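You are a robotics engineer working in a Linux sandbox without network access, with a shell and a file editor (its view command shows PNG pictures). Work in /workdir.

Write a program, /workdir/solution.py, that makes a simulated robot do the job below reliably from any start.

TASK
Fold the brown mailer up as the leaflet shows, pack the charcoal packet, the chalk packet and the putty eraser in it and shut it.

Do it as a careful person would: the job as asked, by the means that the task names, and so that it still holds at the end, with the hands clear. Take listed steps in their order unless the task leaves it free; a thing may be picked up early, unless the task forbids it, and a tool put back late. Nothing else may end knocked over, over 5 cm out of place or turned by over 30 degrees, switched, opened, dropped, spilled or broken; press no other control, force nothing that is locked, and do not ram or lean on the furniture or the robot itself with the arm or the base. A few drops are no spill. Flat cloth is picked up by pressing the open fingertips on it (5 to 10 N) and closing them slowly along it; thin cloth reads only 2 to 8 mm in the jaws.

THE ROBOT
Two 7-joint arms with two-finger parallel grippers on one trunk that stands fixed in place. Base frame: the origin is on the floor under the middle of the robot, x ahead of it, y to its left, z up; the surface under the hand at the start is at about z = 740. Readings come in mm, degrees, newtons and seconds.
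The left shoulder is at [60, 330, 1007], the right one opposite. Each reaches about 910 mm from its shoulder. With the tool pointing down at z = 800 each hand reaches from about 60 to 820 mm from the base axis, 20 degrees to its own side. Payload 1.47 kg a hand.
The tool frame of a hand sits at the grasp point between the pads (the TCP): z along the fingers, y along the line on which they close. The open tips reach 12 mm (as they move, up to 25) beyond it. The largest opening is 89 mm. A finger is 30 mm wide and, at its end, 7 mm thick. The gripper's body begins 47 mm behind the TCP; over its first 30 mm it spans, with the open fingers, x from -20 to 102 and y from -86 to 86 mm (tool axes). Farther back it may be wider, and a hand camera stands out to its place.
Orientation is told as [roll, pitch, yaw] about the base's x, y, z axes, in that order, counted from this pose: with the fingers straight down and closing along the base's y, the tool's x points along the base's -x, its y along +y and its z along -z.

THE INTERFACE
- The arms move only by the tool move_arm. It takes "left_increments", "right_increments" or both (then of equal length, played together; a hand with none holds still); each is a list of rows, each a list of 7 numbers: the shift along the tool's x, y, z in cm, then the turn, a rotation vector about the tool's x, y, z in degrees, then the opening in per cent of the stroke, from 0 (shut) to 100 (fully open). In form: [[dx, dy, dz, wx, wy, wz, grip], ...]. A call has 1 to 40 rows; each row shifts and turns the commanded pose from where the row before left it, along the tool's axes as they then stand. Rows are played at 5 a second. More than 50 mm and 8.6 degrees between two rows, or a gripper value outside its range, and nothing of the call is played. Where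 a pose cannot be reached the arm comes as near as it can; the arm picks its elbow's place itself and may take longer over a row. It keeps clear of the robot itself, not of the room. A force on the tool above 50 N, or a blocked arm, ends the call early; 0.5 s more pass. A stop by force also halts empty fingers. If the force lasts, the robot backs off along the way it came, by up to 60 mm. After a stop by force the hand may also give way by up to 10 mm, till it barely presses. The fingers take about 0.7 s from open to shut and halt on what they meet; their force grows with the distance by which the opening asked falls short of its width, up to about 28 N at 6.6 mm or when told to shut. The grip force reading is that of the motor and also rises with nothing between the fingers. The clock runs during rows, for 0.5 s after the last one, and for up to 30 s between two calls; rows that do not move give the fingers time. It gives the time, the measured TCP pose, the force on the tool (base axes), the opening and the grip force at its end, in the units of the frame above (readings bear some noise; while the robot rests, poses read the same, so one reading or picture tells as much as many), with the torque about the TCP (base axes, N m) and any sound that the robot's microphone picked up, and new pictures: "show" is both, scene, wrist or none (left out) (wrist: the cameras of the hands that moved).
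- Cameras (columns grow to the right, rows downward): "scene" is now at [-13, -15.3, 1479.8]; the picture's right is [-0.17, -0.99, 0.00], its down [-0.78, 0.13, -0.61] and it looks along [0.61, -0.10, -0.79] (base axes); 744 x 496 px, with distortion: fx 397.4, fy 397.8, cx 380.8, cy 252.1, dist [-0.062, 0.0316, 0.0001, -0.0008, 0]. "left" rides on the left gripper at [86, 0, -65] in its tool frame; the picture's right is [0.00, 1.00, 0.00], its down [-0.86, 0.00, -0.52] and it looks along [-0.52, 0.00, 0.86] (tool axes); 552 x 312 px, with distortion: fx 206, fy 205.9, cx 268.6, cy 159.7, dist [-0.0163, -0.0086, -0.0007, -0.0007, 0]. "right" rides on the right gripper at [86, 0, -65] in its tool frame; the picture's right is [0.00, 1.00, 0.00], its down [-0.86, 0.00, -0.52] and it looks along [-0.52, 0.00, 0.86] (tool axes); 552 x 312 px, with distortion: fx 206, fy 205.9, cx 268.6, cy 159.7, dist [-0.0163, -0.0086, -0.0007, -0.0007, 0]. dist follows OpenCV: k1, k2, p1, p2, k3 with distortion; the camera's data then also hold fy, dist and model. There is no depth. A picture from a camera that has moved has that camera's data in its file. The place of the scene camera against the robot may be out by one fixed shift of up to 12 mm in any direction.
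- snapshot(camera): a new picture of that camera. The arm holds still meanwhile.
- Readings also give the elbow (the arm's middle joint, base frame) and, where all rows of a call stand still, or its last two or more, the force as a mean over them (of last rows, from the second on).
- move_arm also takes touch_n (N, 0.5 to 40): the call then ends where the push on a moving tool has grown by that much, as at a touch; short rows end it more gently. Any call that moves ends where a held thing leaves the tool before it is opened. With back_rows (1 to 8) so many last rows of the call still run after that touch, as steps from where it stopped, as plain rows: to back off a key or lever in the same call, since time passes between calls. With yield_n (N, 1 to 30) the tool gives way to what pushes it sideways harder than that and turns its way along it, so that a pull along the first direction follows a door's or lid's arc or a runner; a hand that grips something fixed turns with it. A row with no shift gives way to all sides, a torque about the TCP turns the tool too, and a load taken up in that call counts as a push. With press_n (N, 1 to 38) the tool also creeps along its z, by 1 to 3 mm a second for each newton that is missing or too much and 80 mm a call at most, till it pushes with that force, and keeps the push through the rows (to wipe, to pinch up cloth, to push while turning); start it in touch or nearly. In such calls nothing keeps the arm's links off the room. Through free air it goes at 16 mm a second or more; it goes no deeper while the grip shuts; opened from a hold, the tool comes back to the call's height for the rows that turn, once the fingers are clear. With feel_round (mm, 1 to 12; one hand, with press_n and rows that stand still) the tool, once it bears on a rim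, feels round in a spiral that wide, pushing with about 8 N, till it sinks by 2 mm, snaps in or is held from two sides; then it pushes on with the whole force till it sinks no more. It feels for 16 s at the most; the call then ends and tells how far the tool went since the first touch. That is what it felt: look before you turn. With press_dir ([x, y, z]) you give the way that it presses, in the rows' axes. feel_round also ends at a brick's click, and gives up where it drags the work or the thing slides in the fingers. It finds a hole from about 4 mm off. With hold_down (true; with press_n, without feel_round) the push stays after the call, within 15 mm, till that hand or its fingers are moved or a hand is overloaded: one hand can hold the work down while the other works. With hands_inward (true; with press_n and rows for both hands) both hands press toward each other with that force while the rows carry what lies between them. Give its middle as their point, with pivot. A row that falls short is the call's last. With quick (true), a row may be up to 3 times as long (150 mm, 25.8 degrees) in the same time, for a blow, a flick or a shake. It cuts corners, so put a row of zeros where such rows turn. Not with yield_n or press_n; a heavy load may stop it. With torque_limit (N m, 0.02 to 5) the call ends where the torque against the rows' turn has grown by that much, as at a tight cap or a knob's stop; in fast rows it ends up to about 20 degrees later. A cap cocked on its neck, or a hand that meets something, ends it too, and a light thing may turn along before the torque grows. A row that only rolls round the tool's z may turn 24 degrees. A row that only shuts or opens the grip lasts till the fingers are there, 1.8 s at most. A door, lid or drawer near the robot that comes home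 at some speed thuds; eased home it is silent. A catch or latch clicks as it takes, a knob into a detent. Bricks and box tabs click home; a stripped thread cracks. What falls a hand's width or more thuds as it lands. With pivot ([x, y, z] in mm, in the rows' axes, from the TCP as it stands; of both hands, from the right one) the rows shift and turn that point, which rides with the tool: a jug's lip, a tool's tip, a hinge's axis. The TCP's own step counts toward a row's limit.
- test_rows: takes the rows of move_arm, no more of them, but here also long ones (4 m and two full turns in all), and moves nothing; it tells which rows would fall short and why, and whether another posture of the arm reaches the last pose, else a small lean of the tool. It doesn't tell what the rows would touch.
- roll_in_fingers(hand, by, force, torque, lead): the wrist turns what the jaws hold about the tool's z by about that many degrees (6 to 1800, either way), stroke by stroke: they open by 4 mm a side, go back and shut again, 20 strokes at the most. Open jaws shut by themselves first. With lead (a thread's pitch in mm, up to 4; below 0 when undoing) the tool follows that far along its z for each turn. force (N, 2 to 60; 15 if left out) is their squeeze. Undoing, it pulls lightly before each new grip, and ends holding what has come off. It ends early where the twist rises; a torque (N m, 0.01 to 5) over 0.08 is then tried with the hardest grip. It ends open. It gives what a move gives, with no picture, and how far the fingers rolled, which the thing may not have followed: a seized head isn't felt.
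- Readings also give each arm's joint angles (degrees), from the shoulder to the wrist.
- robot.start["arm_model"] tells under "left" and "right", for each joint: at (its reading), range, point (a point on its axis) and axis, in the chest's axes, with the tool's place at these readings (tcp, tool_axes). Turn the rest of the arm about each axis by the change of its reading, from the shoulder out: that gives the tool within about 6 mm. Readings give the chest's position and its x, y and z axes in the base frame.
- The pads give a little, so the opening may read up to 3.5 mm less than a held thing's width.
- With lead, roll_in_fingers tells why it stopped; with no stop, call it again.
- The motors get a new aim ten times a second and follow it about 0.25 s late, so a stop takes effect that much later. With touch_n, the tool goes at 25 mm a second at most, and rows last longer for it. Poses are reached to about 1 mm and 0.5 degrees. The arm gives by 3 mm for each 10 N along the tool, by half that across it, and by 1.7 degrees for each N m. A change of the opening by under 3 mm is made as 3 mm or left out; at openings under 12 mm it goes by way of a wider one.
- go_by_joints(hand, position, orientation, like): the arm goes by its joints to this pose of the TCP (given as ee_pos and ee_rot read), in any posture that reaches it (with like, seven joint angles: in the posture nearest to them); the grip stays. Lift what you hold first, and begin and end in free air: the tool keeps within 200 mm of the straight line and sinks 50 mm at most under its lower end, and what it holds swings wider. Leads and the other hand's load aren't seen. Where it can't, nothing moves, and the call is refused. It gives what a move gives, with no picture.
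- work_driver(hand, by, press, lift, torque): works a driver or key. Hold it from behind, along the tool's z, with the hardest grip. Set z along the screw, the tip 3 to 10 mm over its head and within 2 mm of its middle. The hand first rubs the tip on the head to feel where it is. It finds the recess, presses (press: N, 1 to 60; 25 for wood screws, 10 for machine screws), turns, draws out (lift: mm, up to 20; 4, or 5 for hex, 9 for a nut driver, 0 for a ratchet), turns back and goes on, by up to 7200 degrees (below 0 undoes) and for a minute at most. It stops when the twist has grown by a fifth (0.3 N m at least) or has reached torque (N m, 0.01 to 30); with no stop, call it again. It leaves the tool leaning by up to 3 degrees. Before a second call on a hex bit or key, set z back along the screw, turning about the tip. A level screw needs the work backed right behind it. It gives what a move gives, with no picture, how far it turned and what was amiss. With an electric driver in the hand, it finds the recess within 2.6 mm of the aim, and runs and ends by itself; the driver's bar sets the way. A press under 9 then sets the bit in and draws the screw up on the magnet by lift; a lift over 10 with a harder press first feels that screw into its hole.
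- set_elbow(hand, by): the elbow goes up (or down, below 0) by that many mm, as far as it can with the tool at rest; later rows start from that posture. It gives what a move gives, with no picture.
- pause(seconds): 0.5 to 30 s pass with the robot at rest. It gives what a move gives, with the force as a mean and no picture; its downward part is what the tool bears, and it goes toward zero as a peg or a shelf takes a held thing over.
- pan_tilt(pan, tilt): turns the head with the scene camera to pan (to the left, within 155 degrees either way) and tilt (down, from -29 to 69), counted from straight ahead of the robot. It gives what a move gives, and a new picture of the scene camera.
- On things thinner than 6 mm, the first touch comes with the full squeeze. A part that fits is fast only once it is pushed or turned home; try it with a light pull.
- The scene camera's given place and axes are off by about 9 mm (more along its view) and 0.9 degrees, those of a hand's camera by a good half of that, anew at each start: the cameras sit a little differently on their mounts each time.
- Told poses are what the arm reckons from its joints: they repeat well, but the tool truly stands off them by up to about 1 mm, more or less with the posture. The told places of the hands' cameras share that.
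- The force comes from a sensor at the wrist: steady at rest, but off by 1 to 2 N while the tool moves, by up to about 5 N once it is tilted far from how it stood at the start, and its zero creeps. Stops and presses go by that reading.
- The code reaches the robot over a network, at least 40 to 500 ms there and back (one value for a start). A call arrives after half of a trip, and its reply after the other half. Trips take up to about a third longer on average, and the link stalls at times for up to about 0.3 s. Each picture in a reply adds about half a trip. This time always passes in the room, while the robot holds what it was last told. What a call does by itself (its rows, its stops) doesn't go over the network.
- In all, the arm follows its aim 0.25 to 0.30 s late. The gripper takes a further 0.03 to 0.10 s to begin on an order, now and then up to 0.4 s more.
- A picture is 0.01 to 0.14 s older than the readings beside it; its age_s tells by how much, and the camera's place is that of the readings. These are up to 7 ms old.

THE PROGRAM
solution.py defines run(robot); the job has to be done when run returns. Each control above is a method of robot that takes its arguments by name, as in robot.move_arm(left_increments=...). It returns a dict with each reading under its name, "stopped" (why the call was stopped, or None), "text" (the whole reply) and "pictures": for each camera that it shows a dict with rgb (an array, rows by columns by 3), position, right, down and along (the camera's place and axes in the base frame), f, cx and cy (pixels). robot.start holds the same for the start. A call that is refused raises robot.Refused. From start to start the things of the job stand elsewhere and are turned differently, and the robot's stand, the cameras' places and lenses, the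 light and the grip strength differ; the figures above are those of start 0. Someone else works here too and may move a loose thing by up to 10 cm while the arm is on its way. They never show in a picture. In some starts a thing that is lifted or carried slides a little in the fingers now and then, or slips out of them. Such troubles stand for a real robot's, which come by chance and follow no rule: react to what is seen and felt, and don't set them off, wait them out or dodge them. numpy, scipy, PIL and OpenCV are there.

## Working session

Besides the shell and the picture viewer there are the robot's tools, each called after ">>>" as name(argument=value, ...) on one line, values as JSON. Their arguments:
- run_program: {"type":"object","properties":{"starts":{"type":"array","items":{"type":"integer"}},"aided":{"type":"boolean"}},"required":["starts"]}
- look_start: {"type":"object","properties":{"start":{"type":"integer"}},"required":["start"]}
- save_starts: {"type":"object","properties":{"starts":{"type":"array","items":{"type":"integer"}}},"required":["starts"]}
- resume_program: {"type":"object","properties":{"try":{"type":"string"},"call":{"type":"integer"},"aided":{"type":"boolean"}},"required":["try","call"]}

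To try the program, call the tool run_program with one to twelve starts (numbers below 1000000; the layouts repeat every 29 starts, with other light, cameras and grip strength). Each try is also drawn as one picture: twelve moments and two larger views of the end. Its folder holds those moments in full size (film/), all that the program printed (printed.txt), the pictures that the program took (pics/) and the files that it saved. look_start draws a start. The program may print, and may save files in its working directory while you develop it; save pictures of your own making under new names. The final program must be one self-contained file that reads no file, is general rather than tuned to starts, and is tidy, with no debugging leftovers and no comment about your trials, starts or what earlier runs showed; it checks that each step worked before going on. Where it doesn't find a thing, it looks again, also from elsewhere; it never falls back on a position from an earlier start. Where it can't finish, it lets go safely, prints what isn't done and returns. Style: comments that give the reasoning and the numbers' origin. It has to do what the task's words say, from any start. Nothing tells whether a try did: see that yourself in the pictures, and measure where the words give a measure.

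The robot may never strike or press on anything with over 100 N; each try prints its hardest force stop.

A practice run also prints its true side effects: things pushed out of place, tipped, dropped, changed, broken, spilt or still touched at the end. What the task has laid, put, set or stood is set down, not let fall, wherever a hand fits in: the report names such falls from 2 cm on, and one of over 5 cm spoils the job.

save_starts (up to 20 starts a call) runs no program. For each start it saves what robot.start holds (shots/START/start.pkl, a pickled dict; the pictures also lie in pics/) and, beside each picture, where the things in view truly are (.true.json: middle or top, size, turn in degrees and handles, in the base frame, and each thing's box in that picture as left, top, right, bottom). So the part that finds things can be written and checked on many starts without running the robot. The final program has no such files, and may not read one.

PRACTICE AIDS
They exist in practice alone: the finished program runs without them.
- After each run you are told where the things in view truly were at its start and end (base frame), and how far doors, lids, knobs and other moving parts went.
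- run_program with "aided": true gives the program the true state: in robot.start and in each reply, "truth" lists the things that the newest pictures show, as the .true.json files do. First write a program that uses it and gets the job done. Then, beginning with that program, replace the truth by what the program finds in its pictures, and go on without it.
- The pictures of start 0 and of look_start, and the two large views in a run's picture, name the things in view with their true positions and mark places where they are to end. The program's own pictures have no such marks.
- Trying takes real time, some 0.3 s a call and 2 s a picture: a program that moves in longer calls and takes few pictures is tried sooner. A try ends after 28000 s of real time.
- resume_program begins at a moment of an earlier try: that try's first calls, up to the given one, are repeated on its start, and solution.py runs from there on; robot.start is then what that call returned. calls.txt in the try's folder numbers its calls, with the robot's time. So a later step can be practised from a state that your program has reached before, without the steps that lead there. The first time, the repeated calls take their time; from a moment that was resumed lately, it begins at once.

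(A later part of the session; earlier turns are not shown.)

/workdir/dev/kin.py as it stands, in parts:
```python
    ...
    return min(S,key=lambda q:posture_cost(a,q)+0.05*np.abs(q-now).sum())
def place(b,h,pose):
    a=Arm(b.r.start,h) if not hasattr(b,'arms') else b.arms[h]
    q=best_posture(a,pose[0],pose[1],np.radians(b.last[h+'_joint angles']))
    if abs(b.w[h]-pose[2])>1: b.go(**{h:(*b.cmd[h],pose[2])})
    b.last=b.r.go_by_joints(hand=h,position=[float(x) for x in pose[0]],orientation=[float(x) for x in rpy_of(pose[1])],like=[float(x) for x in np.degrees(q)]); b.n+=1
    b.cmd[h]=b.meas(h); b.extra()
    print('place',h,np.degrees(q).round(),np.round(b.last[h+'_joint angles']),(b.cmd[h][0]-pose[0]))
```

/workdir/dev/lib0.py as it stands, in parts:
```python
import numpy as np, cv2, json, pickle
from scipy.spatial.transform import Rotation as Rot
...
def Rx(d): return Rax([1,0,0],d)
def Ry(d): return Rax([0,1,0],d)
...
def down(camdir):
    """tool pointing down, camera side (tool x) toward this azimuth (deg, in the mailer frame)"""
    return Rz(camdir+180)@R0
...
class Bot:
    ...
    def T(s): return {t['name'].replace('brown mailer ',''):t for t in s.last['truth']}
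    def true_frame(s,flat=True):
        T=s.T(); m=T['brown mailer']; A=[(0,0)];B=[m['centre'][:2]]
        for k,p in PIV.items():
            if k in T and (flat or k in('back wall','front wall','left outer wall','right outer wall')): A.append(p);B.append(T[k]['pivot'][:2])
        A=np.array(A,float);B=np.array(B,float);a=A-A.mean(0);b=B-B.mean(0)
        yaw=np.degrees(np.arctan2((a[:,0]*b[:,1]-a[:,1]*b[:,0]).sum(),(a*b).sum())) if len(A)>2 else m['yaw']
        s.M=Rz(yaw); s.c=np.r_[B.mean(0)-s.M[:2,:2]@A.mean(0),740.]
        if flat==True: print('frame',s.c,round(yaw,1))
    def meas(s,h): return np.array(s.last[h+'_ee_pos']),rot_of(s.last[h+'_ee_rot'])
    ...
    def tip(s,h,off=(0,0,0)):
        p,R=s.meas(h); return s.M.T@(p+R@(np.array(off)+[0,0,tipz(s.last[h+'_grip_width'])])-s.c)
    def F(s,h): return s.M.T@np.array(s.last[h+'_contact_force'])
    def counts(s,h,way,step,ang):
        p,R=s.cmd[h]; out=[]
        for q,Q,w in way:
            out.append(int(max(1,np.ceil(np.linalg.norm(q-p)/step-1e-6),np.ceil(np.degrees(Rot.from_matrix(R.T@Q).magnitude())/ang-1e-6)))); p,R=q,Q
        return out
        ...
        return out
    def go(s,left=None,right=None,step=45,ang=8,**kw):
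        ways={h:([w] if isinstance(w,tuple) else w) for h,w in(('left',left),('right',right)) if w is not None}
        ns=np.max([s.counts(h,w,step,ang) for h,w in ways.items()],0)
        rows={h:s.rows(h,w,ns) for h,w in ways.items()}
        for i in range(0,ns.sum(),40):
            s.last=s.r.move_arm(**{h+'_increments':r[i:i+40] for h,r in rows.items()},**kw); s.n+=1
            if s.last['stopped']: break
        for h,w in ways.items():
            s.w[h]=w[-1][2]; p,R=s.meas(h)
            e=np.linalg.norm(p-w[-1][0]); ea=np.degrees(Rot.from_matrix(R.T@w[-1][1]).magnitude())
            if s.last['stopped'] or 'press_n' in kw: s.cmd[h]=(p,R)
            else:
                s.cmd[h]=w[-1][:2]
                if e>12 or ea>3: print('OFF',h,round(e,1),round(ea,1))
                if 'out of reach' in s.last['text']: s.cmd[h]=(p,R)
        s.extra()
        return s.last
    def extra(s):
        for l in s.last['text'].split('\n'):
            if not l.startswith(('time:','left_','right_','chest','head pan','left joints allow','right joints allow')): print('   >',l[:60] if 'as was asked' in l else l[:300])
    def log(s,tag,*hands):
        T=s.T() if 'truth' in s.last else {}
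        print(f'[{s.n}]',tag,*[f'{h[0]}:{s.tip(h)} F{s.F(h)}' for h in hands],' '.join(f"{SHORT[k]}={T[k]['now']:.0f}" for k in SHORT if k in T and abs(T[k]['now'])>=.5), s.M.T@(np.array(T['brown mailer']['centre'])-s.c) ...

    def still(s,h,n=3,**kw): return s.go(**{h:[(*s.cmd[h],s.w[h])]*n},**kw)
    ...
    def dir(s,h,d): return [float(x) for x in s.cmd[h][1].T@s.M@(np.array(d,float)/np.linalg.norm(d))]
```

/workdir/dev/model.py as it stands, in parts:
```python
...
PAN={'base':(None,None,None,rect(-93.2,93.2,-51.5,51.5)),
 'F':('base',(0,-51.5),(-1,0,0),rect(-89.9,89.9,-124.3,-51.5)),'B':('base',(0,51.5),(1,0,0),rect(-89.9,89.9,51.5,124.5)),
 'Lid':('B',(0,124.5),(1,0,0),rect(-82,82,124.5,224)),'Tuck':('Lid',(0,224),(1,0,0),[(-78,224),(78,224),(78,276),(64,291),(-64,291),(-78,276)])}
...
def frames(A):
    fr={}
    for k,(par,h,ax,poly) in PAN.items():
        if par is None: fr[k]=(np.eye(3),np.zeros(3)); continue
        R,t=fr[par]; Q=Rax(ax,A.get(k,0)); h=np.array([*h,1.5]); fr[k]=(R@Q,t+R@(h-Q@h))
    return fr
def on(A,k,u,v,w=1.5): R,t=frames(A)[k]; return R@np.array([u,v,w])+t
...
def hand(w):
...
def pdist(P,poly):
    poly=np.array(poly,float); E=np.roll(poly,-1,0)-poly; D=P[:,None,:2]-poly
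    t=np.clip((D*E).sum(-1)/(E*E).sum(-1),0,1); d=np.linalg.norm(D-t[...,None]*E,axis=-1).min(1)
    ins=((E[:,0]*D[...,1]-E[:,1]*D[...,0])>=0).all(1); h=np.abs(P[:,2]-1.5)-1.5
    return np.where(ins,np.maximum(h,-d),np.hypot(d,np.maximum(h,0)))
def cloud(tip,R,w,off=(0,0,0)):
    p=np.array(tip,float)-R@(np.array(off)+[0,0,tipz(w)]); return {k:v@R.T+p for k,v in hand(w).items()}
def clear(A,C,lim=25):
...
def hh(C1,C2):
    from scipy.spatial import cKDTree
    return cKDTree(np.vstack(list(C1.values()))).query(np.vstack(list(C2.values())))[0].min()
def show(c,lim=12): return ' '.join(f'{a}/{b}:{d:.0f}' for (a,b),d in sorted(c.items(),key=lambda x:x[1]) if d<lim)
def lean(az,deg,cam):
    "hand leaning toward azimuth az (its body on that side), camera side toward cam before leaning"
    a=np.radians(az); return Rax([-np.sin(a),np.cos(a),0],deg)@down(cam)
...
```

View /workdir/v.png

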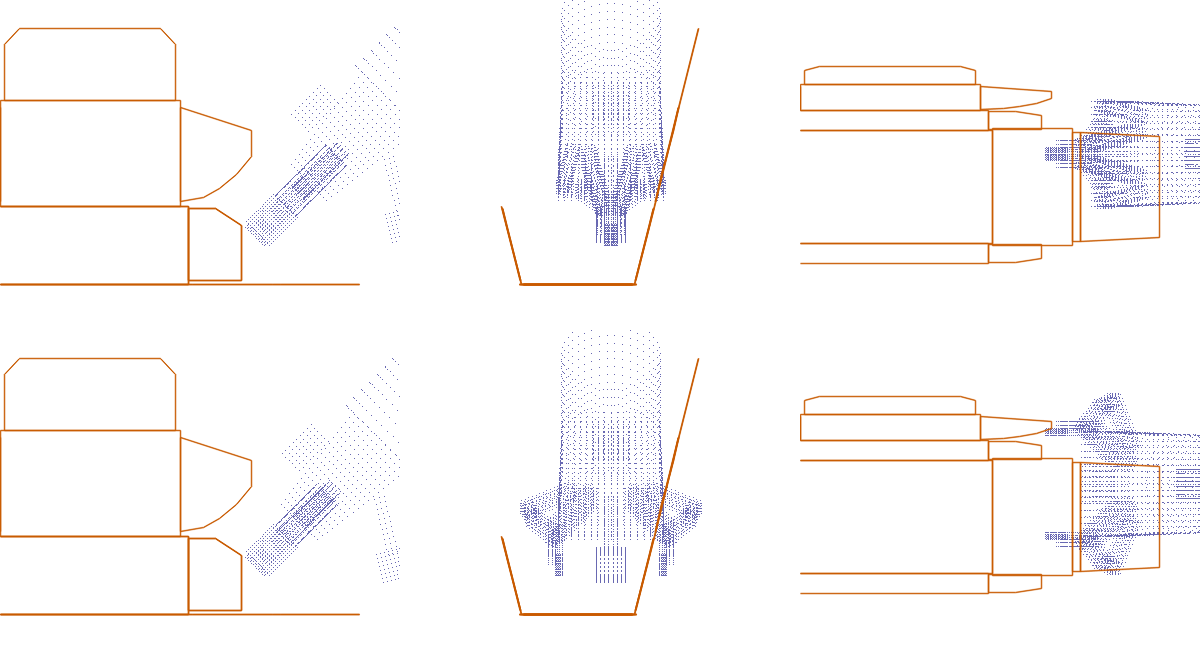

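```bash
cd /workdir; cat >> dev/model.py <<'E'
def pushed(A,k,C,a0=0,parts=('pad+','pad-','rib+','rib-','link')):
    "smallest angle from a0 up at which panel k is free of the fingers, having been swept by them"
    P=np.vstack([C[p] for p in parts]); last=None
    for a in np.arange(a0,181,2):
        R,t=frames({**A,k:a})[k]; L=(P-t)@R; m=np.abs(L[:,2]-1.5)<2.5
        hit=m.any() and pdist(L[m],PAN[k][3]).min()<.5
        if hit: last=a
        elif last is not None: return a
    return None
E
cat > /tmp/t.py <<'E'
exec(open('/workdir/dev/model.py').read())
import itertools
def wallpt(B,u,n,r,k='B'): return on({k:B},k,u,(51.5+r)*(1 if k=='B' else -1),1.5+n)
res=[]
path=[(125,-22),(122,15),(108,35),(85,38),(66,30)]
for cam,ly,lx in itertools.product((-90,-60,-30,0),(35,45,55,65),(0,10,20,30)):
    R=Rx(lx)@Ry(ly)@down(cam); worst=(99,'')
    for i,(u,n) in enumerate(path):
        C=cloud(wallpt(76,u,n,27),R,0)
        for B in ((76,),(76,92),(76,90),(76,),(66,76))[i]:
            c=clear(dict(F=76,B=B),C,20)
            for (p,k),d in c.items():
                if k=='RBe' or (p[:3] in('pad','rib') and k in('base','RO','table')): continue
                worst=min(worst,(d,f'{i} {B} {p}/{k}'))
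    res.append((round(worst[0],1),worst[1],cam,ly,lx))
for r in sorted(res)[::-1][:10]: print(r)
E
time python3 /tmp/t.py
```

```text
(np.float64(12.2), '0 76 cam/RI', -60, 45, 20)
(np.float64(11.0), '0 76 cam/table', 0, 45, 30)
(np.float64(8.9), '3 76 body/RFe', -30, 35, 30)
(np.float64(6.2), '0 76 cam/RI', -30, 45, 20)
(np.float64(6.1), '4 76 body/RW', -60, 55, 10)
(np.float64(6.1), '2 90 body/RW', -60, 45, 10)
(np.float64(5.4), '4 66 cam/RFe', -90, 55, 10)
(np.float64(3.9), '4 66 cam/RFe', -60, 35, 30)
(np.float64(3.3), '4 66 cam/RFe', -90, 45, 20)
(np.float64(3.2), '2 90 body/RW', 0, 45, 20)
real	0m4.276s
user	0m4.303s
sys	0m0.069s
```

```bash
cd /workdir; cat > /tmp/t.py <<'E'
exec(open('/workdir/dev/model.py').read())
s=np.sign(down(0)[1,1]); print(s)
HL=cloud((28,36,12.5),lean(155,45,0),0)
for a in (15,40,70,100,132):
    A=dict(F=a); R=Rx(np.interp(a,[20,130],[25,0]))@down(0); tip=on(A,'F',30,-51.5-np.interp(a,[15,50],[60,55]),0)
    C=cloud(tip,R,24,(0,-12*s,0)); print(a,tip,show(clear(A,C)),'| hold',show(clear(A,HL)),'hh',round(hh(C,HL)))
print('prebend')
HL=cloud((0,100,12.5),lean(165,45,0),0)
for be in (0,35):
    A=dict(F=76); Q=Rx(-be); h=np.array([0,51.5,1.5]); tip=h+Q@(on(A,'F',35,-51.5-45)-h)
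    C=cloud(tip,Q@Rx(14)@down(0),3); print(hh(C,HL), show(clear(dict(F=76,B=be),{k:(v-h)@Q+h for k,v in HL.items()})))
print('back')
HR=cloud((160,0,9),lean(0,22,0),89)
for a in (10,30,60,90,110,132):
    A=dict(F=76,B=a,Lid=-0); tip=on(A,'Tuck',-55,248,-8)
    C=cloud(tip,lean(180,55,0),0); print(a,tip,show(clear(A,C),20),'| hold',show(clear(A,HR),20),'hh',round(hh(C,HR)))
E
time python3 /tmp/t.py
```

```text
-1.0
15 [  30.  -109.8   15.6] pad+/F:-1 rib+/F:1 | hold pad-/base:0 pad+/base:2 pad-/table:3 pad+/table:5 rib-/base:8 rib-/B:8 pad-/B:10 rib-/table:11 hh 92
40 [ 30.  -95.7  36.6] pad+/F:-1 rib+/F:-1 | hold pad-/base:0 pad+/base:2 pad-/table:3 pad+/table:5 rib-/base:8 rib-/B:8 pad-/B:10 rib-/table:11 hh 78
70 [ 30.  -71.7  52.7] pad+/F:-1 rib+/F:4 | hold pad-/base:0 pad+/base:2 pad-/table:3 pad+/table:5 rib-/base:8 rib-/B:8 pad-/B:10 rib-/table:11 hh 58
100 [ 30.  -43.4  55.9] pad+/F:-0 rib+/F:9 | hold pad-/base:0 pad+/base:2 pad-/table:3 pad+/table:5 rib-/base:8 rib-/B:8 pad-/B:10 rib-/table:11 hh 34
132 [ 30.  -15.8  43.4] pad+/F:-0 pad-/F:10 rib+/F:11 | hold pad-/base:0 pad+/base:2 pad-/table:3 pad+/table:5 rib-/base:8 rib-/B:8 pad-/B:10 rib-/table:11 hh 13
prebend
116.57079940694047 pad-/B:0 pad+/B:1 pad-/table:3 pad+/table:4 rib-/B:9 rib-/table:12
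54.58904367615008 pad-/B:0 pad+/B:1 rib-/B:9
back
10 [-55.  246.7  26.3] rib-/Tuck:-1 pad-/Tuck:-1 rib+/Tuck:-1 pad+/Tuck:-1 link/Tuck:10 rib+/Lid:13 pad+/table:16 pad-/table:16 link/Lid:18 body/LW:18 pad+/Lid:19 | hold pad-/RT:2 pad+/RT:2 pad-/RI:2 pad+/RI:2 pad+/RO:3 pad-/RO:3 pad-/table:5 pad+/table:5 pad+/RFe:10 rib-/RT:12 rib+/RT:12 rib-/RI:12 rib+/RI:12 rib-/RO:13 rib+/RO:13 rib-/table:15 rib+/table:15 pad-/RBe:16 rib+/RFe:18 hh 274
30 [-55.  226.4  91.5] rib-/Tuck:-1 pad+/Tuck:-1 pad-/Tuck:-1 rib+/Tuck:-1 link/Tuck:6 rib+/Lid:13 pad+/Lid:19 | hold pad-/RT:2 pad+/RT:2 pad-/RI:2 pad+/RI:2 pad+/RO:3 pad-/RO:3 pad-/table:5 pad+/table:5 pad+/RFe:10 rib-/RT:12 rib+/RT:12 rib-/RI:12 rib+/RI:12 rib-/RO:13 rib+/RO:13 pad-/RBe:15 rib-/table:15 rib+/table:15 rib+/RFe:18 hh 268
60 [-55.  158.  166.9] pad+/Tuck:-1 rib+/Tuck:-1 pad-/Tuck:-1 rib-/Tuck:0 link/Tuck:5 pad+/Lid:15 rib+/Lid:17 | hold pad-/RT:2 pad+/RT:2 pad-/RI:2 pad+/RI:2 pad+/RO:3 pad-/RO:3 pad-/table:5 pad+/table:5 pad+/RFe:10 rib-/RT:12 rib+/RT:12 pad-/RBe:12 rib-/RI:12 rib+/RI:12 rib-/RO:13 rib+/RO:13 rib-/table:15 rib+/table:15 rib+/RFe:18 rib-/RBe:19 hh 243
90 [-55.  61. 198.] rib+/Tuck:-1 pad+/Tuck:2 link/Tuck:2 pad-/Tuck:8 rib-/Tuck:14 pad+/Lid:14 pad-/Lid:16 | hold pad-/RT:2 pad+/RT:2 pad-/RI:2 pad+/RI:2 pad+/RO:3 pad-/RO:3 pad-/table:5 pad+/table:5 pad-/RBe:10 pad+/RFe:10 rib-/RT:12 rib+/RT:12 rib-/RI:12 rib+/RI:12 rib-/RO:13 rib+/RO:13 rib-/table:15 rib+/table:15 rib+/RFe:18 rib-/RBe:18 hh 216
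110 [-55.   -6.8 189.4] rib+/Tuck:-1 pad+/Tuck:-1 pad-/Tuck:5 link/Tuck:7 rib-/Tuck:13 pad+/Lid:15 pad-/Lid:15 | hold body/RW:-1 pad-/RT:2 pad+/RT:2 pad-/RI:2 pad+/RI:2 pad+/RO:3 pad-/RO:3 pad-/table:5 pad+/table:5 pad-/RBe:10 pad+/RFe:10 rib-/RT:12 rib+/RT:12 rib-/RI:12 rib+/RI:12 rib-/RO:13 rib+/RO:13 rib-/table:15 rib+/table:15 rib+/RFe:18 rib-/RBe:19 hh 209
132 [-55.  -72.9 153.9] pad+/Tuck:-1 rib+/Tuck:-1 pad-/Tuck:1 rib-/Tuck:12 pad-/Lid:14 link/Tuck:15 pad+/Lid:17 | hold pad-/RT:2 pad+/RT:2 pad-/RI:2 pad+/RI:2 pad+/RO:3 pad-/RO:3 pad-/table:5 pad+/table:5 pad+/RFe:10 pad-/RBe:11 rib-/RT:12 rib+/RT:12 rib-/RI:12 rib+/RI:12 rib-/RO:13 rib+/RO:13 rib-/table:15 rib+/table:15 body/RW:18 rib+/RFe:18 hh 204
real	0m0.774s
user	0m0.910s
sys	0m0.028s
```

```bash
cd /workdir; cat > mk.sh <<'E'
#!/bin/bash
(cat /workdir/dev/lib0.py /workdir/dev/kin.py; sed -n '/^def mirror/,/^def on(/p;/^def lean/,+2p' /workdir/dev/model.py; cat /workdir/dev/steps.py -) > /workdir/solution.py
E
cat > dev/steps.py <<'E'
MU=np.diag([-1.,1,1]); FY=np.diag([1.,-1,1])
def mir(R,s): return R if s>0 else MU@R@FY
def mp(p,s): return np.array(p,float)*[s,1,1]
HAND={1:'right',-1:'left'}
def hold(b,h,tip,R,w,N,up=(0,0,110),go=True):
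    drop=(cloudlow(R,w)); tip=np.array(tip,float)+[0,0,drop]
    if go: place(b,h,b.P(tip+up,R,w))
    b.go(**{h:[b.P(tip+[0,0,25],R,w),b.P(tip+[0,0,1],R,w)]},step=30)
    kw=dict(press_n=N,hold_down=True,press_dir=b.dir(h,[0,0,-1]))
    b.still(h,6,**kw)
    for i in range(2):
        f=np.array(b.last[h+'_contact_force'])*[1,1,0]
        if np.linalg.norm(f)<2.5: break
        p,Q=b.cmd[h]; b.go(**{h:[(p+.7*f,Q,w)]*4},**kw)
    print('hold',h,b.tip(h),b.F(h))
def cloudlow(R,w): return abs(R[2,0])*12+abs(R[2,1])*(w/2+5)
def away(b,h,d):
    p,Q=b.meas(h); b.cmd[h]=(p,Q); b.go(**{h:[(p+b.M@np.array(x,float),Q,b.w[h]) for x in (d if np.ndim(d)>1 else [d])]},step=30)
def look(b,tag,*hands):
    b.last=b.r.move_arm(**{(hands[0] if hands else 'right')+'_increments':[[0,0,0,0,0,0,b.w[hands[0] if hands else 'right']/.889]]*2},show='both'); b.n+=1; b.log(tag,*hands)
def front(b):
    hold(b,'left',(26,80,3),lean(165,40,0),0,32)
    R=Rx(4)@down(0); off=(0,44.4,0); U=30; h='right'
    P=lambda t,R=R:b.P(t,R,88.9,off)
    place(b,'right',P([U+30,-135,120]))
    b.go(right=[P([U,-133,60]),P([U,-133,6])],show='both'); b.true_frame(2)
    b.go(right=P([U,-130,3]))
    b.go(right=P([U,-130,-4]),touch_n=2,step=1.5); z=b.tip('right',off)[2]; print(z)
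    b.go(right=[P([U,-130,z-.5]),P([U,-113,z-.5])]+[P([U,-51.5-(61.5-a*.08)*np.cos(np.radians(a)),z+(61.5-a*.08)*np.sin(np.radians(a))+.08*a]) for a in range(5,51,5)],step=4); look(b,'lifted',h)
    away(b,h,(0,-40,0)); look(b,'rest',h); b.true_frame(2)
    W=24; off=(0,12,0); P=lambda t,R:b.P(t,R,W,off); Rr=lambda a:Rx(np.interp(a,[20,130],[28,0]))@down(0)
    pt=lambda a:on(dict(F=a),'F',U,-51.5-np.interp(a,[15,50],[60,55]),0)
    b.go(right=[P([U,-135,30],Rr(0)),P([U,-130,5],Rr(0)),P([U,-113,5],Rr(0))],step=15)
    b.go(right=[P(pt(a),Rr(a)) for a in range(16,137,8)],step=8); look(b,'over',h)
    b.last=b.r.pause(seconds=25)
    b.go(right=[P(pt(a),Rr(a)) for a in range(128,50,-12)],step=12); look(b,'rest',h); b.true_frame(2)
def prebend(b):
    h='right'; hb=np.array([0,51.5,1.5]); U=35
    def P(be,w,r=47): Q=Rx(-be); return b.P(hb+Q@(on(dict(F=80),'F',U,-51.5-r)-hb),Q@Rx(10)@down(0),w)
    away(b,h,(0,-15,60)); b.go(right=[P(0,35,110),P(0,35),P(0,0),P(0,0),P(0,0)],step=25)
    print(b.last['right_grip_width'])
    b.go(right=[P(x,0) for x in range(5,41,5)],step=10); look(b,'prebent',h)
    b.go(right=[P(x,0) for x in range(35,-1,-5)],step=10); b.go(right=[P(0,35),P(0,35),P(0,35,140)],step=30)
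    away(b,'left',[(0,0,30),(-80,0,130)]); look(b,'rest'); b.true_frame(2)
def back(b):
    hold(b,'right',(185,0,3),lean(0,25,0),88.9,20)
    R=lean(180,55,0); pt=lambda a,u=-55:on(dict(B=a),'Tuck',u,248,-8)
    place(b,'left',b.P([-150,248,130],R))
    b.go(left=[b.P([-110,248,19],R),b.P([-58,248,19],R)],step=20); look(b,'under','left')
    b.go(left=[b.P(pt(a),R) for a in range(10,141,5)],step=20); look(b,'over','left')
    b.last=b.r.pause(seconds=25)
    b.go(left=[b.P(pt(a),R) for a in range(130,55,-10)],step=25); away(b,'left',(-120,0,0)); look(b,'rest','left')
E
./mk.sh <<'E'
def run(robot):
    b=Bot(robot); b.true_frame()
    R=down(0)
    place(b,'left',b.P([-160,70,150],R)); place(b,'right',b.P([160,70,150],R))
    b.go(left=b.P([-160,66,0.5],R),right=b.P([160,66,0.5],R))
    b.go(left=b.P([-160,35,0.5],R),right=b.P([160,35,0.5],R),step=5)
    b.go(left=b.P([-160,45,150],R),right=b.P([200,45,150],R),show='both'); b.log('pushed'); b.true_frame()
    front(b); prebend(b); back(b)
E
```

```text
(no output)
```

>>> run_program(starts=[27], aided=true)

```text
start 27: the program ran to its end; ended at 163 s after 49 calls; force stops 0; side effects: mailer right inner is still touched; picture: runs/024_start27/film.png
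truly, at the start (base frame, mm): brown mailer middle [489.0, 147.0, 741.0], turned -90.0 degrees; charcoal packet middle [591.0, -275.0, 757.0], turned -101.0 degrees; brown mailer inside top [493.0, 147.0, 743.0], turned -90.0 degrees; chalk packet middle [507.0, -254.0, 757.0], turned -104.0 degrees; putty eraser middle [428.0, -234.0, 757.0], turned -107.0 degrees; brown mailer back wall middle [577.0, 147.0, 741.0], turned to -0.0 degrees (shut 90.0, open 0.0); brown mailer left back ear middle [575.0, 260.0, 741.0], turned to 0.0 degrees (shut 90.0, open 0.0); brown mailer left outer wall middle [489.0, 277.0, 741.0], turned to -0.0 degrees (shut 90.0, open 0.0); brown mailer lid middle [663.0, 147.0, 741.0], turned to -0.0 degrees (shut 90.0, open 0.0); brown mailer left lid wing middle [662.0, 256.0, 741.0], turned to 0.0 degrees (shut 90.0, open 0.0); brown mailer left wall top middle [489.0, 317.0, 741.0], turned to 0.0 degrees (shut 90.0, open 0.0); brown mailer front wall middle [401.0, 147.0, 741.0], turned to -0.0 degrees (shut 90.0, open 0.0); brown mailer right back ear middle [575.0, 35.0, 741.0], turned to 0.0 degrees (shut 90.0, open 0.0); brown mailer left front ear middle [402.0, 260.0, 741.0], turned to -0.0 degrees (shut 90.0, open 0.0); brown mailer right outer wall middle [488.0, 17.0, 741.0], turned to -0.0 degrees (shut 90.0, open 0.0); brown mailer left inner wall middle [489.0, 356.0, 741.0], turned to 0.0 degrees (shut 90.0, open 0.0)
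truly, at the end (base frame, mm): brown mailer middle [474.0, 149.0, 742.0], turned -91.0 degrees; charcoal packet middle [591.0, -275.0, 757.0], turned -101.0 degrees; brown mailer inside top [478.0, 149.0, 743.0], turned -91.0 degrees; chalk packet middle [507.0, -254.0, 757.0], turned -104.0 degrees; putty eraser middle [428.0, -234.0, 757.0], turned -107.0 degrees; brown mailer right wall top middle [472.0, -20.0, 741.0], turned to -0.3 degrees (shut 90.0, open 0.0); brown mailer right inner wall middle [472.0, -59.0, 741.0], turned to 0.3 degrees (shut 90.0, open 0.0); brown mailer right outer wall middle [473.0, 19.0, 742.0], turned to -0.0 degrees (shut 90.0, open 0.0); brown mailer right front ear middle [410.0, 37.0, 775.0], turned to -0.9 degrees (shut 90.0, open 0.0); brown mailer right back ear middle [559.0, 36.0, 746.0], turned to 0.3 degrees (shut 90.0, open 0.0); brown mailer right lid wing middle [645.0, 39.0, 756.0], turned to 0.1 degrees (shut 90.0, open 0.0); brown mailer left lid wing middle [647.0, 257.0, 756.0], turned to 0.1 degrees (shut 90.0, open 0.0); brown mailer front wall middle [411.0, 150.0, 776.0], turned to 71.3 degrees (shut 90.0, open 0.0); brown mailer left back ear middle [561.0, 261.0, 746.0], turned to 0.1 degrees (shut 90.0, open 0.0); brown mailer back wall middle [562.0, 149.0, 746.0], turned to 7.7 degrees (shut 90.0, open 0.0); goods board middle [511.0, -255.0, 750.0], turned -104.0 degrees
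truly, parts that move: brown mailer back wall turns from 90 (shut) to 0 (open) degrees: -0 at the start, -0 to 43.4 on the way, 7.7 at the end; brown mailer left back ear turns from 90 (shut) to 0 (open) degrees: 0 at the start, 0 to 0.1 on the way, 0.1 at the end; brown mailer left outer wall turns from 90 (shut) to 0 (open) degrees: -0 at the start, -0 to 2.6 on the way, -0 at the end; brown mailer lid turns from 90 (shut) to 0 (open) degrees: -0 at the start, -2.5 to 0.2 on the way, -2.2 at the end; brown mailer left lid wing turns from 90 (shut) to 0 (open) degrees: 0 at the start, 0 to 0.1 on the way, 0.1 at the end; brown mailer left wall top turns from 90 (shut) to 0 (open) degrees: 0 at the start, 0 to 0 on the way, -0 at the end; brown mailer front wall turns from 90 (shut) to 0 (open) degrees: -0 at the start, -0 to 121.5 on the way, 71.3 at the end; brown mailer right back ear turns from 90 (shut) to 0 (open) degrees: 0 at the start, 0 to 0.3 on the way, 0.3 at the end
frame [488.7 147.2 740. ] -90.1
place left [112. -53. -88. 111. -55.  79. -50.] [112. -52. -89. 111. -53.  78. -51.] [-0.4  0.4  0. ]
place right [-12.  41.  61.  89. -37.  72. 145.] [-10.  39.  57.  90. -34.  70. 143.] [-0.4 -0.2 -0.3]
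[7] pushed  [  1.2 -20.7   2. ]
frame [468.4 146.3 740. ] -89.1
place left [ 128.  -45. -111.  113.   -2.   50.  -77.] [ 127.  -47. -109.  112.   -5.   50.  -75.] [0.8 0.9 0.2]
hold left [27.3 78.9 11.8] [ 1.9  1.2 32.8]
place right [ 25.  16.  30. 115. -15.  49. 153.] [ 26.  16.  29. 115. -15.  49. 153.] [-0.2 -0.2  0.3]
   > stopped in row 4 (right hand): the force on the tool changed
-0.3329574138742828
[18] lifted r:[ 27.7 -52.7  54.9] F[  4.1 -15.1  11.8] F=48 LO=1 RO=1 [-1.4  3.4  1. ]
[20] rest r:[ 29.7 -83.1  49.7] F[0.  0.  0.2] F=21 LO=1 RO=1 [-1.4  3.4  2. ]
OFF right 12.5 2.0
[23] over r:[ 28.6 -12.6  35.1] F[  3.9 -28.8   5.8] B=10 F=122 LO=2 RO=2 LFe=-2 RFe=-2 [-2.2  7.  11. ]
   > stopped in row 7 (right hand): the held thing left the tool; the commanded pose is now the measured one
[25] rest r:[ 33.1 -29.4  55.2] F[-0.  -0.9 -0.1] B=9 F=88 LO=2 RO=2 LFe=-1 RFe=-1 [-2.2  7.   9. ]
2.8
   > right hand out of reach, approached as far as the arm can: row 16 (row 16: the arm is stretched; short by 3.0 mm and 1.0 degrees)
[29] prebent r:[ 34.3 -10.3 107.7] F[-1.8 -6.   1.2] B=43 F=76 LO=3 RO=3 LFe=-1 RFe=-1 [-0.2  7.7 37. ]
OFF left 20.0 2.2
[33] rest B=8 F=72 LO=1 RO=1 LFe=-1 RFe=-1 [ -1.6 -19.3   9. ]
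place right [131. -50. -98. 126. -43.  41. 145.] [131. -47. -99. 127. -40.  39. 142.] [0.3 0.1 0. ]
hold right [184.1  -2.6   7.3] [ 0.6 -1.8 19.2]
place left [ 137.  -63. -132.   66.   13.   74. -104.] [ 137.  -64. -130.   65.   10.   74. -103.] [ 0.  -0.8 -0.6]
   > stopped in row 9 (right hand): the held thing left the tool; the commanded pose is now the measured one
[42] under l:[-60.  248.5  20.9] F[-0.4 -0.4  0.7] B=4 Lid=-2 RFe=-1 [1.7 2.  2. ]
[44] over l:[-55.5 -93.3 135.7] F[-0.  -0.3  0.3] B=8 F=71 LFe=-1 RFe=-1 [1.7 3.  2. ]
[47] rest l:[-175.2  157.3  166.4] F[-0.2  0.1  0.3] B=8 F=71 RFe=-1 [1.7 3.  2. ]
```

```bash
cd /workdir
python3 - <<'E'
s=open('dev/lib0.py').read()
a=s.index("    def go(s,"); e=s.index("    def extra(s):")
s=s[:a]+'''    def go(s,left=None,right=None,step=45,ang=8,**kw):
        ways={h:([w] if isinstance(w,tuple) else list(w)) for h,w in(('left',left),('right',right)) if w is not None}
        for attempt in range(6):
            ns=np.max([s.counts(h,w,step,ang) for h,w in ways.items()],0)
            rows={h:s.rows(h,w,ns) for h,w in ways.items()}
            for i in range(0,ns.sum(),40):
                s.last=s.r.move_arm(**{h+'_increments':r[i:i+40] for h,r in rows.items()},**kw); s.n+=1
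                if s.last['stopped'] or 'out of reach' in s.last['text']: break
            if 'left the tool' not in (s.last['stopped'] or ''): break
            row=i+int(re.search(r'stopped in row (\\d+)',s.last['text'])[1]); k=int(np.searchsorted(np.cumsum(ns),row)); print('   resume',row,s.last['stopped'][:60])
            for h in ways: s.cmd[h]=s.meas(h); s.w[h]=rows[h][row-1][6]*.889; ways[h]=ways[h][k:]
        for h,w in ways.items():
            s.w[h]=w[-1][2]; p,R=s.meas(h)
            e=np.linalg.norm(p-w[-1][0]); ea=np.degrees(Rot.from_matrix(R.T@w[-1][1]).magnitude())
            if s.last['stopped'] or 'press_n' in kw or 'out of reach' in s.last['text']: s.cmd[h]=(p,R)
            else:
                s.cmd[h]=w[-1][:2]
                if e>12 or ea>3: print('OFF',h,round(e,1),round(ea,1))
        s.extra()
        return s.last
'''+s[e:]
s=s.replace("import numpy as np, cv2, json, pickle","import numpy as np, cv2, json, pickle, re")
open('dev/lib0.py','w').write(s)
k=open('dev/kin.py').read()
k=k.replace("    print('place',h,np.degrees(q).round(),np.round(b.last[h+'_joint angles']),(b.cmd[h][0]-pose[0]))\n","    b.cmd[h]=b.meas(h)\n")
k=k.replace("def place(b,h,pose):\n","def place(b,h,pose):\n    b.cmd[h]=b.meas(h) if np.linalg.norm(b.last[h+'_contact_force'])<2 else b.cmd[h]\n")
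open('dev/kin.py','w').write(k)
t=open('dev/steps.py').read()
t=t[:t.index('def front(b)')]+'''def lift_front(b):
    hold(b,'left',(26,80,3),lean(165,40,0),0,32)
    R=Rx(4)@down(0); off=(0,44.4,0); U=30; h='right'
    P=lambda t,R=R:b.P(t,R,88.9,off)
    place(b,'right',P([U+30,-135,120]))
    b.go(right=[P([U,-133,60]),P([U,-133,6])],show='both'); b.true_frame(2)
    b.go(right=P([U,-130,3]))
    b.go(right=P([U,-130,-4]),touch_n=2,step=1.5); z=b.tip('right',off)[2]; print(z)
    b.go(right=[P([U,-130,z-.5]),P([U,-113,z-.5])]+[P([U,-51.5-(61.5-a*.08)*np.cos(np.radians(a)),z+(61.5-a*.08)*np.sin(np.radians(a))+.08*a]) for a in range(5,51,5)],step=4); look(b,'lifted',h)
    away(b,h,(0,-40,0)); look(b,'rest',h); b.true_frame(2)
def prebend(b):
    h='right'; hb=np.array([0,51.5,1.5]); U=30; off=(0,-6,0); P=lambda t,a=30:b.P(t,Rx(a)@down(0),0,off)
    b.go(right=[b.P([U,-130,110],Rx(15)@down(0),88.9,(0,44,0)),P([U,-135,110]),P([U,-135,30]),P([U,-130,8]),P([U,-108,8])],step=15); look(b,'under',h)
    pt=lambda be:hb+Rx(-be)@(on(dict(F=35),'F',U,-51.5-55,0)-hb)
    b.go(right=[P(pt(x),30-x/3) for x in range(0,46,5)],step=10); look(b,'prebent',h)
    b.go(right=[P(pt(x),30-x/3) for x in range(40,4,-5)]+[P([U,-140,30])],step=10); look(b,'rest',h)
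    away(b,'left',[(0,0,20),(-10,0,70)]); look(b,'rest')
def front(b):
    h='right'; U=30; off=(0,-6,0); P=lambda t,a=30:b.P(t,Rx(a)@down(0),0,off)
    R=lean(160,45,0); b.go(left=b.P((10,30,70),R))
    hold(b,'left',(10,34,3),R,0,25,go=False); look(b,'held',h); b.true_frame(2)
    Rr=lambda a:np.interp(a,[20,130],[30,8]); pt=lambda a:on(dict(F=a),'F',U,-51.5-55,0)
    b.go(right=[P([U,-130,8]),P([U,-108,8])]+[P(pt(a),Rr(a)) for a in range(32,137,8)],step=8); look(b,'over',h)
    b.last=b.r.pause(seconds=25)
    b.go(right=[P(pt(a),Rr(a)) for a in range(128,50,-12)],step=12); look(b,'rest',h); b.true_frame(2)
    away(b,h,[(0,-15,60),(100,0,140)]); away(b,'left',[(0,0,30),(-80,0,130)])
def back(b):
    hold(b,'right',(185,0,3),lean(0,25,0),88.9,20); look(b,'held'); b.true_frame(2)
    R=lean(180,55,0); pt=lambda a,u=-55:on(dict(B=a),'Tuck',u,248,-8)
    place(b,'left',b.P([-150,255,130],R))
    b.go(left=[b.P([-110,255,16],R),b.P([-62,255,16],R)],step=20); look(b,'under','left')
    b.go(left=[b.P(pt(a),R) for a in range(15,141,5)],step=20); look(b,'over','left')
    b.last=b.r.pause(seconds=25)
    b.go(left=[b.P(pt(a),R) for a in range(130,55,-10)],step=25); away(b,'left',(-120,0,0)); look(b,'rest','left')
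'''
open('dev/steps.py','w').write(t)
E
./mk.sh <<'E'
def run(robot):
    b=Bot(robot); b.true_frame(2); b.w['left']=0; b.w['right']=88.9
    prebend(b); front(b); back(b)
E
```

```text
(no output)
```

>>> resume_program(try="024_start27", call=20, aided=true)

```text
start 27: the program ran to its end; ended at 174 s after 35 calls; force stops 0; side effects: mailer right inner is still touched; picture: runs/025_start27/film.png
truly, at the start (base frame, mm): brown mailer middle [489.0, 147.0, 741.0], turned -90.0 degrees; charcoal packet middle [591.0, -275.0, 757.0], turned -101.0 degrees; brown mailer inside top [493.0, 147.0, 743.0], turned -90.0 degrees; chalk packet middle [507.0, -254.0, 757.0], turned -104.0 degrees; putty eraser middle [428.0, -234.0, 757.0], turned -107.0 degrees; brown mailer back wall middle [577.0, 147.0, 741.0], turned to -0.0 degrees (shut 90.0, open 0.0); brown mailer left back ear middle [575.0, 260.0, 741.0], turned to 0.0 degrees (shut 90.0, open 0.0); brown mailer left outer wall middle [489.0, 277.0, 741.0], turned to -0.0 degrees (shut 90.0, open 0.0); brown mailer lid middle [663.0, 147.0, 741.0], turned to -0.0 degrees (shut 90.0, open 0.0); brown mailer left lid wing middle [662.0, 256.0, 741.0], turned to 0.0 degrees (shut 90.0, open 0.0); brown mailer left wall top middle [489.0, 317.0, 741.0], turned to 0.0 degrees (shut 90.0, open 0.0); brown mailer front wall middle [401.0, 147.0, 741.0], turned to -0.0 degrees (shut 90.0, open 0.0); brown mailer right back ear middle [575.0, 35.0, 741.0], turned to 0.0 degrees (shut 90.0, open 0.0); brown mailer left front ear middle [402.0, 260.0, 741.0], turned to -0.0 degrees (shut 90.0, open 0.0); brown mailer right outer wall middle [488.0, 17.0, 741.0], turned to -0.0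 degrees (shut 90.0, open 0.0); brown mailer left inner wall middle [489.0, 356.0, 741.0], turned to 0.0 degrees (shut 90.0, open 0.0)
truly, at the end (base frame, mm): brown mailer middle [472.0, 149.0, 742.0], turned -87.0 degrees; charcoal packet middle [591.0, -275.0, 757.0], turned -101.0 degrees; brown mailer inside top [476.0, 149.0, 743.0], turned -87.0 degrees; chalk packet middle [507.0, -254.0, 757.0], turned -104.0 degrees; putty eraser middle [428.0, -234.0, 757.0], turned -107.0 degrees; brown mailer right inner wall middle [482.0, -59.0, 741.0], turned to 0.3 degrees (shut 90.0, open 0.0); brown mailer right wall top middle [480.0, -20.0, 741.0], turned to -0.3 degrees (shut 90.0, open 0.0); brown mailer right outer wall middle [478.0, 19.0, 742.0], turned to -0.0 degrees (shut 90.0, open 0.0); brown mailer right front ear middle [419.0, 34.0, 776.0], turned to -0.1 degrees (shut 90.0, open 0.0); brown mailer right back ear middle [537.0, 39.0, 776.0], turned to -1.2 degrees (shut 90.0, open 0.0); brown mailer left lid wing middle [543.0, 262.0, 861.0], turned to 0.1 degrees (shut 90.0, open 0.0); brown mailer right lid wing middle [553.0, 44.0, 861.0], turned to 0.1 degrees (shut 90.0, open 0.0); brown mailer left back ear middle [526.0, 265.0, 776.0], turned to -1.2 degrees (shut 90.0, open 0.0); brown mailer front wall middle [413.0, 146.0, 777.0], turned to 78.3 degrees (shut 90.0, open 0.0); brown mailer back wall middle [531.0, 152.0, 777.0], turned to 77.6 degrees (shut 90.0, open 0.0); brown mailer tuck flap middle [564.0, 154.0, 943.0], turned to 0.5 degrees (shut 90.0, open 0.0)
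truly, parts that move: brown mailer back wall turns from 90 (shut) to 0 (open) degrees: -0 at the start, -0 to 77.6 on the way, 77.6 at the end; brown mailer left back ear turns from 90 (shut) to 0 (open) degrees: 0 at the start, -1.2 to 0.1 on the way, -1.2 at the end; brown mailer left outer wall turns from 90 (shut) to 0 (open) degrees: -0 at the start, -0 to 5.4 on the way, 0.1 at the end; brown mailer lid turns from 90 (shut) to 0 (open) degrees: -0 at the start, -0 to 8.3 on the way, 1.3 at the end; brown mailer left lid wing turns from 90 (shut) to 0 (open) degrees: 0 at the start, 0 to 0.1 on the way, 0.1 at the end; brown mailer left wall top turns from 90 (shut) to 0 (open) degrees: 0 at the start, 0 to 0 on the way, -0 at the end; brown mailer front wall turns from 90 (shut) to 0 (open) degrees: -0 at the start, -0 to 132.3 on the way, 78.3 at the end; brown mailer right back ear turns from 90 (shut) to 0 (open) degrees: 0 at the start, -1.2 to 0.1 on the way, -1.2 at the end
[2] under r:[  30.2 -114.1    5.3] F[ 0.3 -2.1  0.5] B=2 F=27 LO=0 RO=0 [-0.3 -0.1  3. ]
[4] prebent r:[ 29.5 -39.4 126.9] F[-0.5 -1.5 -0.7] B=47 F=36 LO=5 RO=6 [ 0.  15.9 39. ]
[6] rest r:[  29.6 -146.    26.7] F[ 0.3 -0.1  0.6] B=18 F=23 LO=4 RO=4 [-0.2  1.9 18. ]
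OFF left 19.4 1.6
[8] rest B=18 F=23 LO=1 RO=1 [-3.3 -3.  18. ]
OFF left 18.5 1.5
hold left [ 7.  26.  12.3] [ 1.1 -0.1 26.1]
[13] held r:[  29.7 -145.9   26.7] F[ 0.2 -0.2  0.7] B=19 F=22 [-2.4 -5.   1. ]
[15] over r:[ 29.4 -19.1  41.5] F[ 0.5 -1.3  2.9] B=18 F=132 [-0.2  0.9  1. ]
[17] rest r:[ 29.4 -89.7  44.3] F[ 0.1 -0.2  0.5] B=18 F=78 [-0.2  0.9  1. ]
hold right [184.5   0.3   7.8] [-1.5  0.  19.5]
[25] held B=17 F=78 [-0.1  0.1  2. ]
[28] under l:[-61.1 256.1  16.8] F[-0.2 -0.1  0.1]  [ 0.1 -4.7  2. ]
[30] over l:[-52.7 -92.  134.3] F[-0.2  0.2  1.2] F=78 Lid=8 Tuck=0 RBe=-1 [ 0.1 -4.7  2. ]
[33] rest l:[-173.6  159.1  166.8] F[-0.  -0.4  0.4] B=78 F=78 Tuck=0 LBe=-1 RBe=-1 [ 0.1 -4.7  2. ]
```

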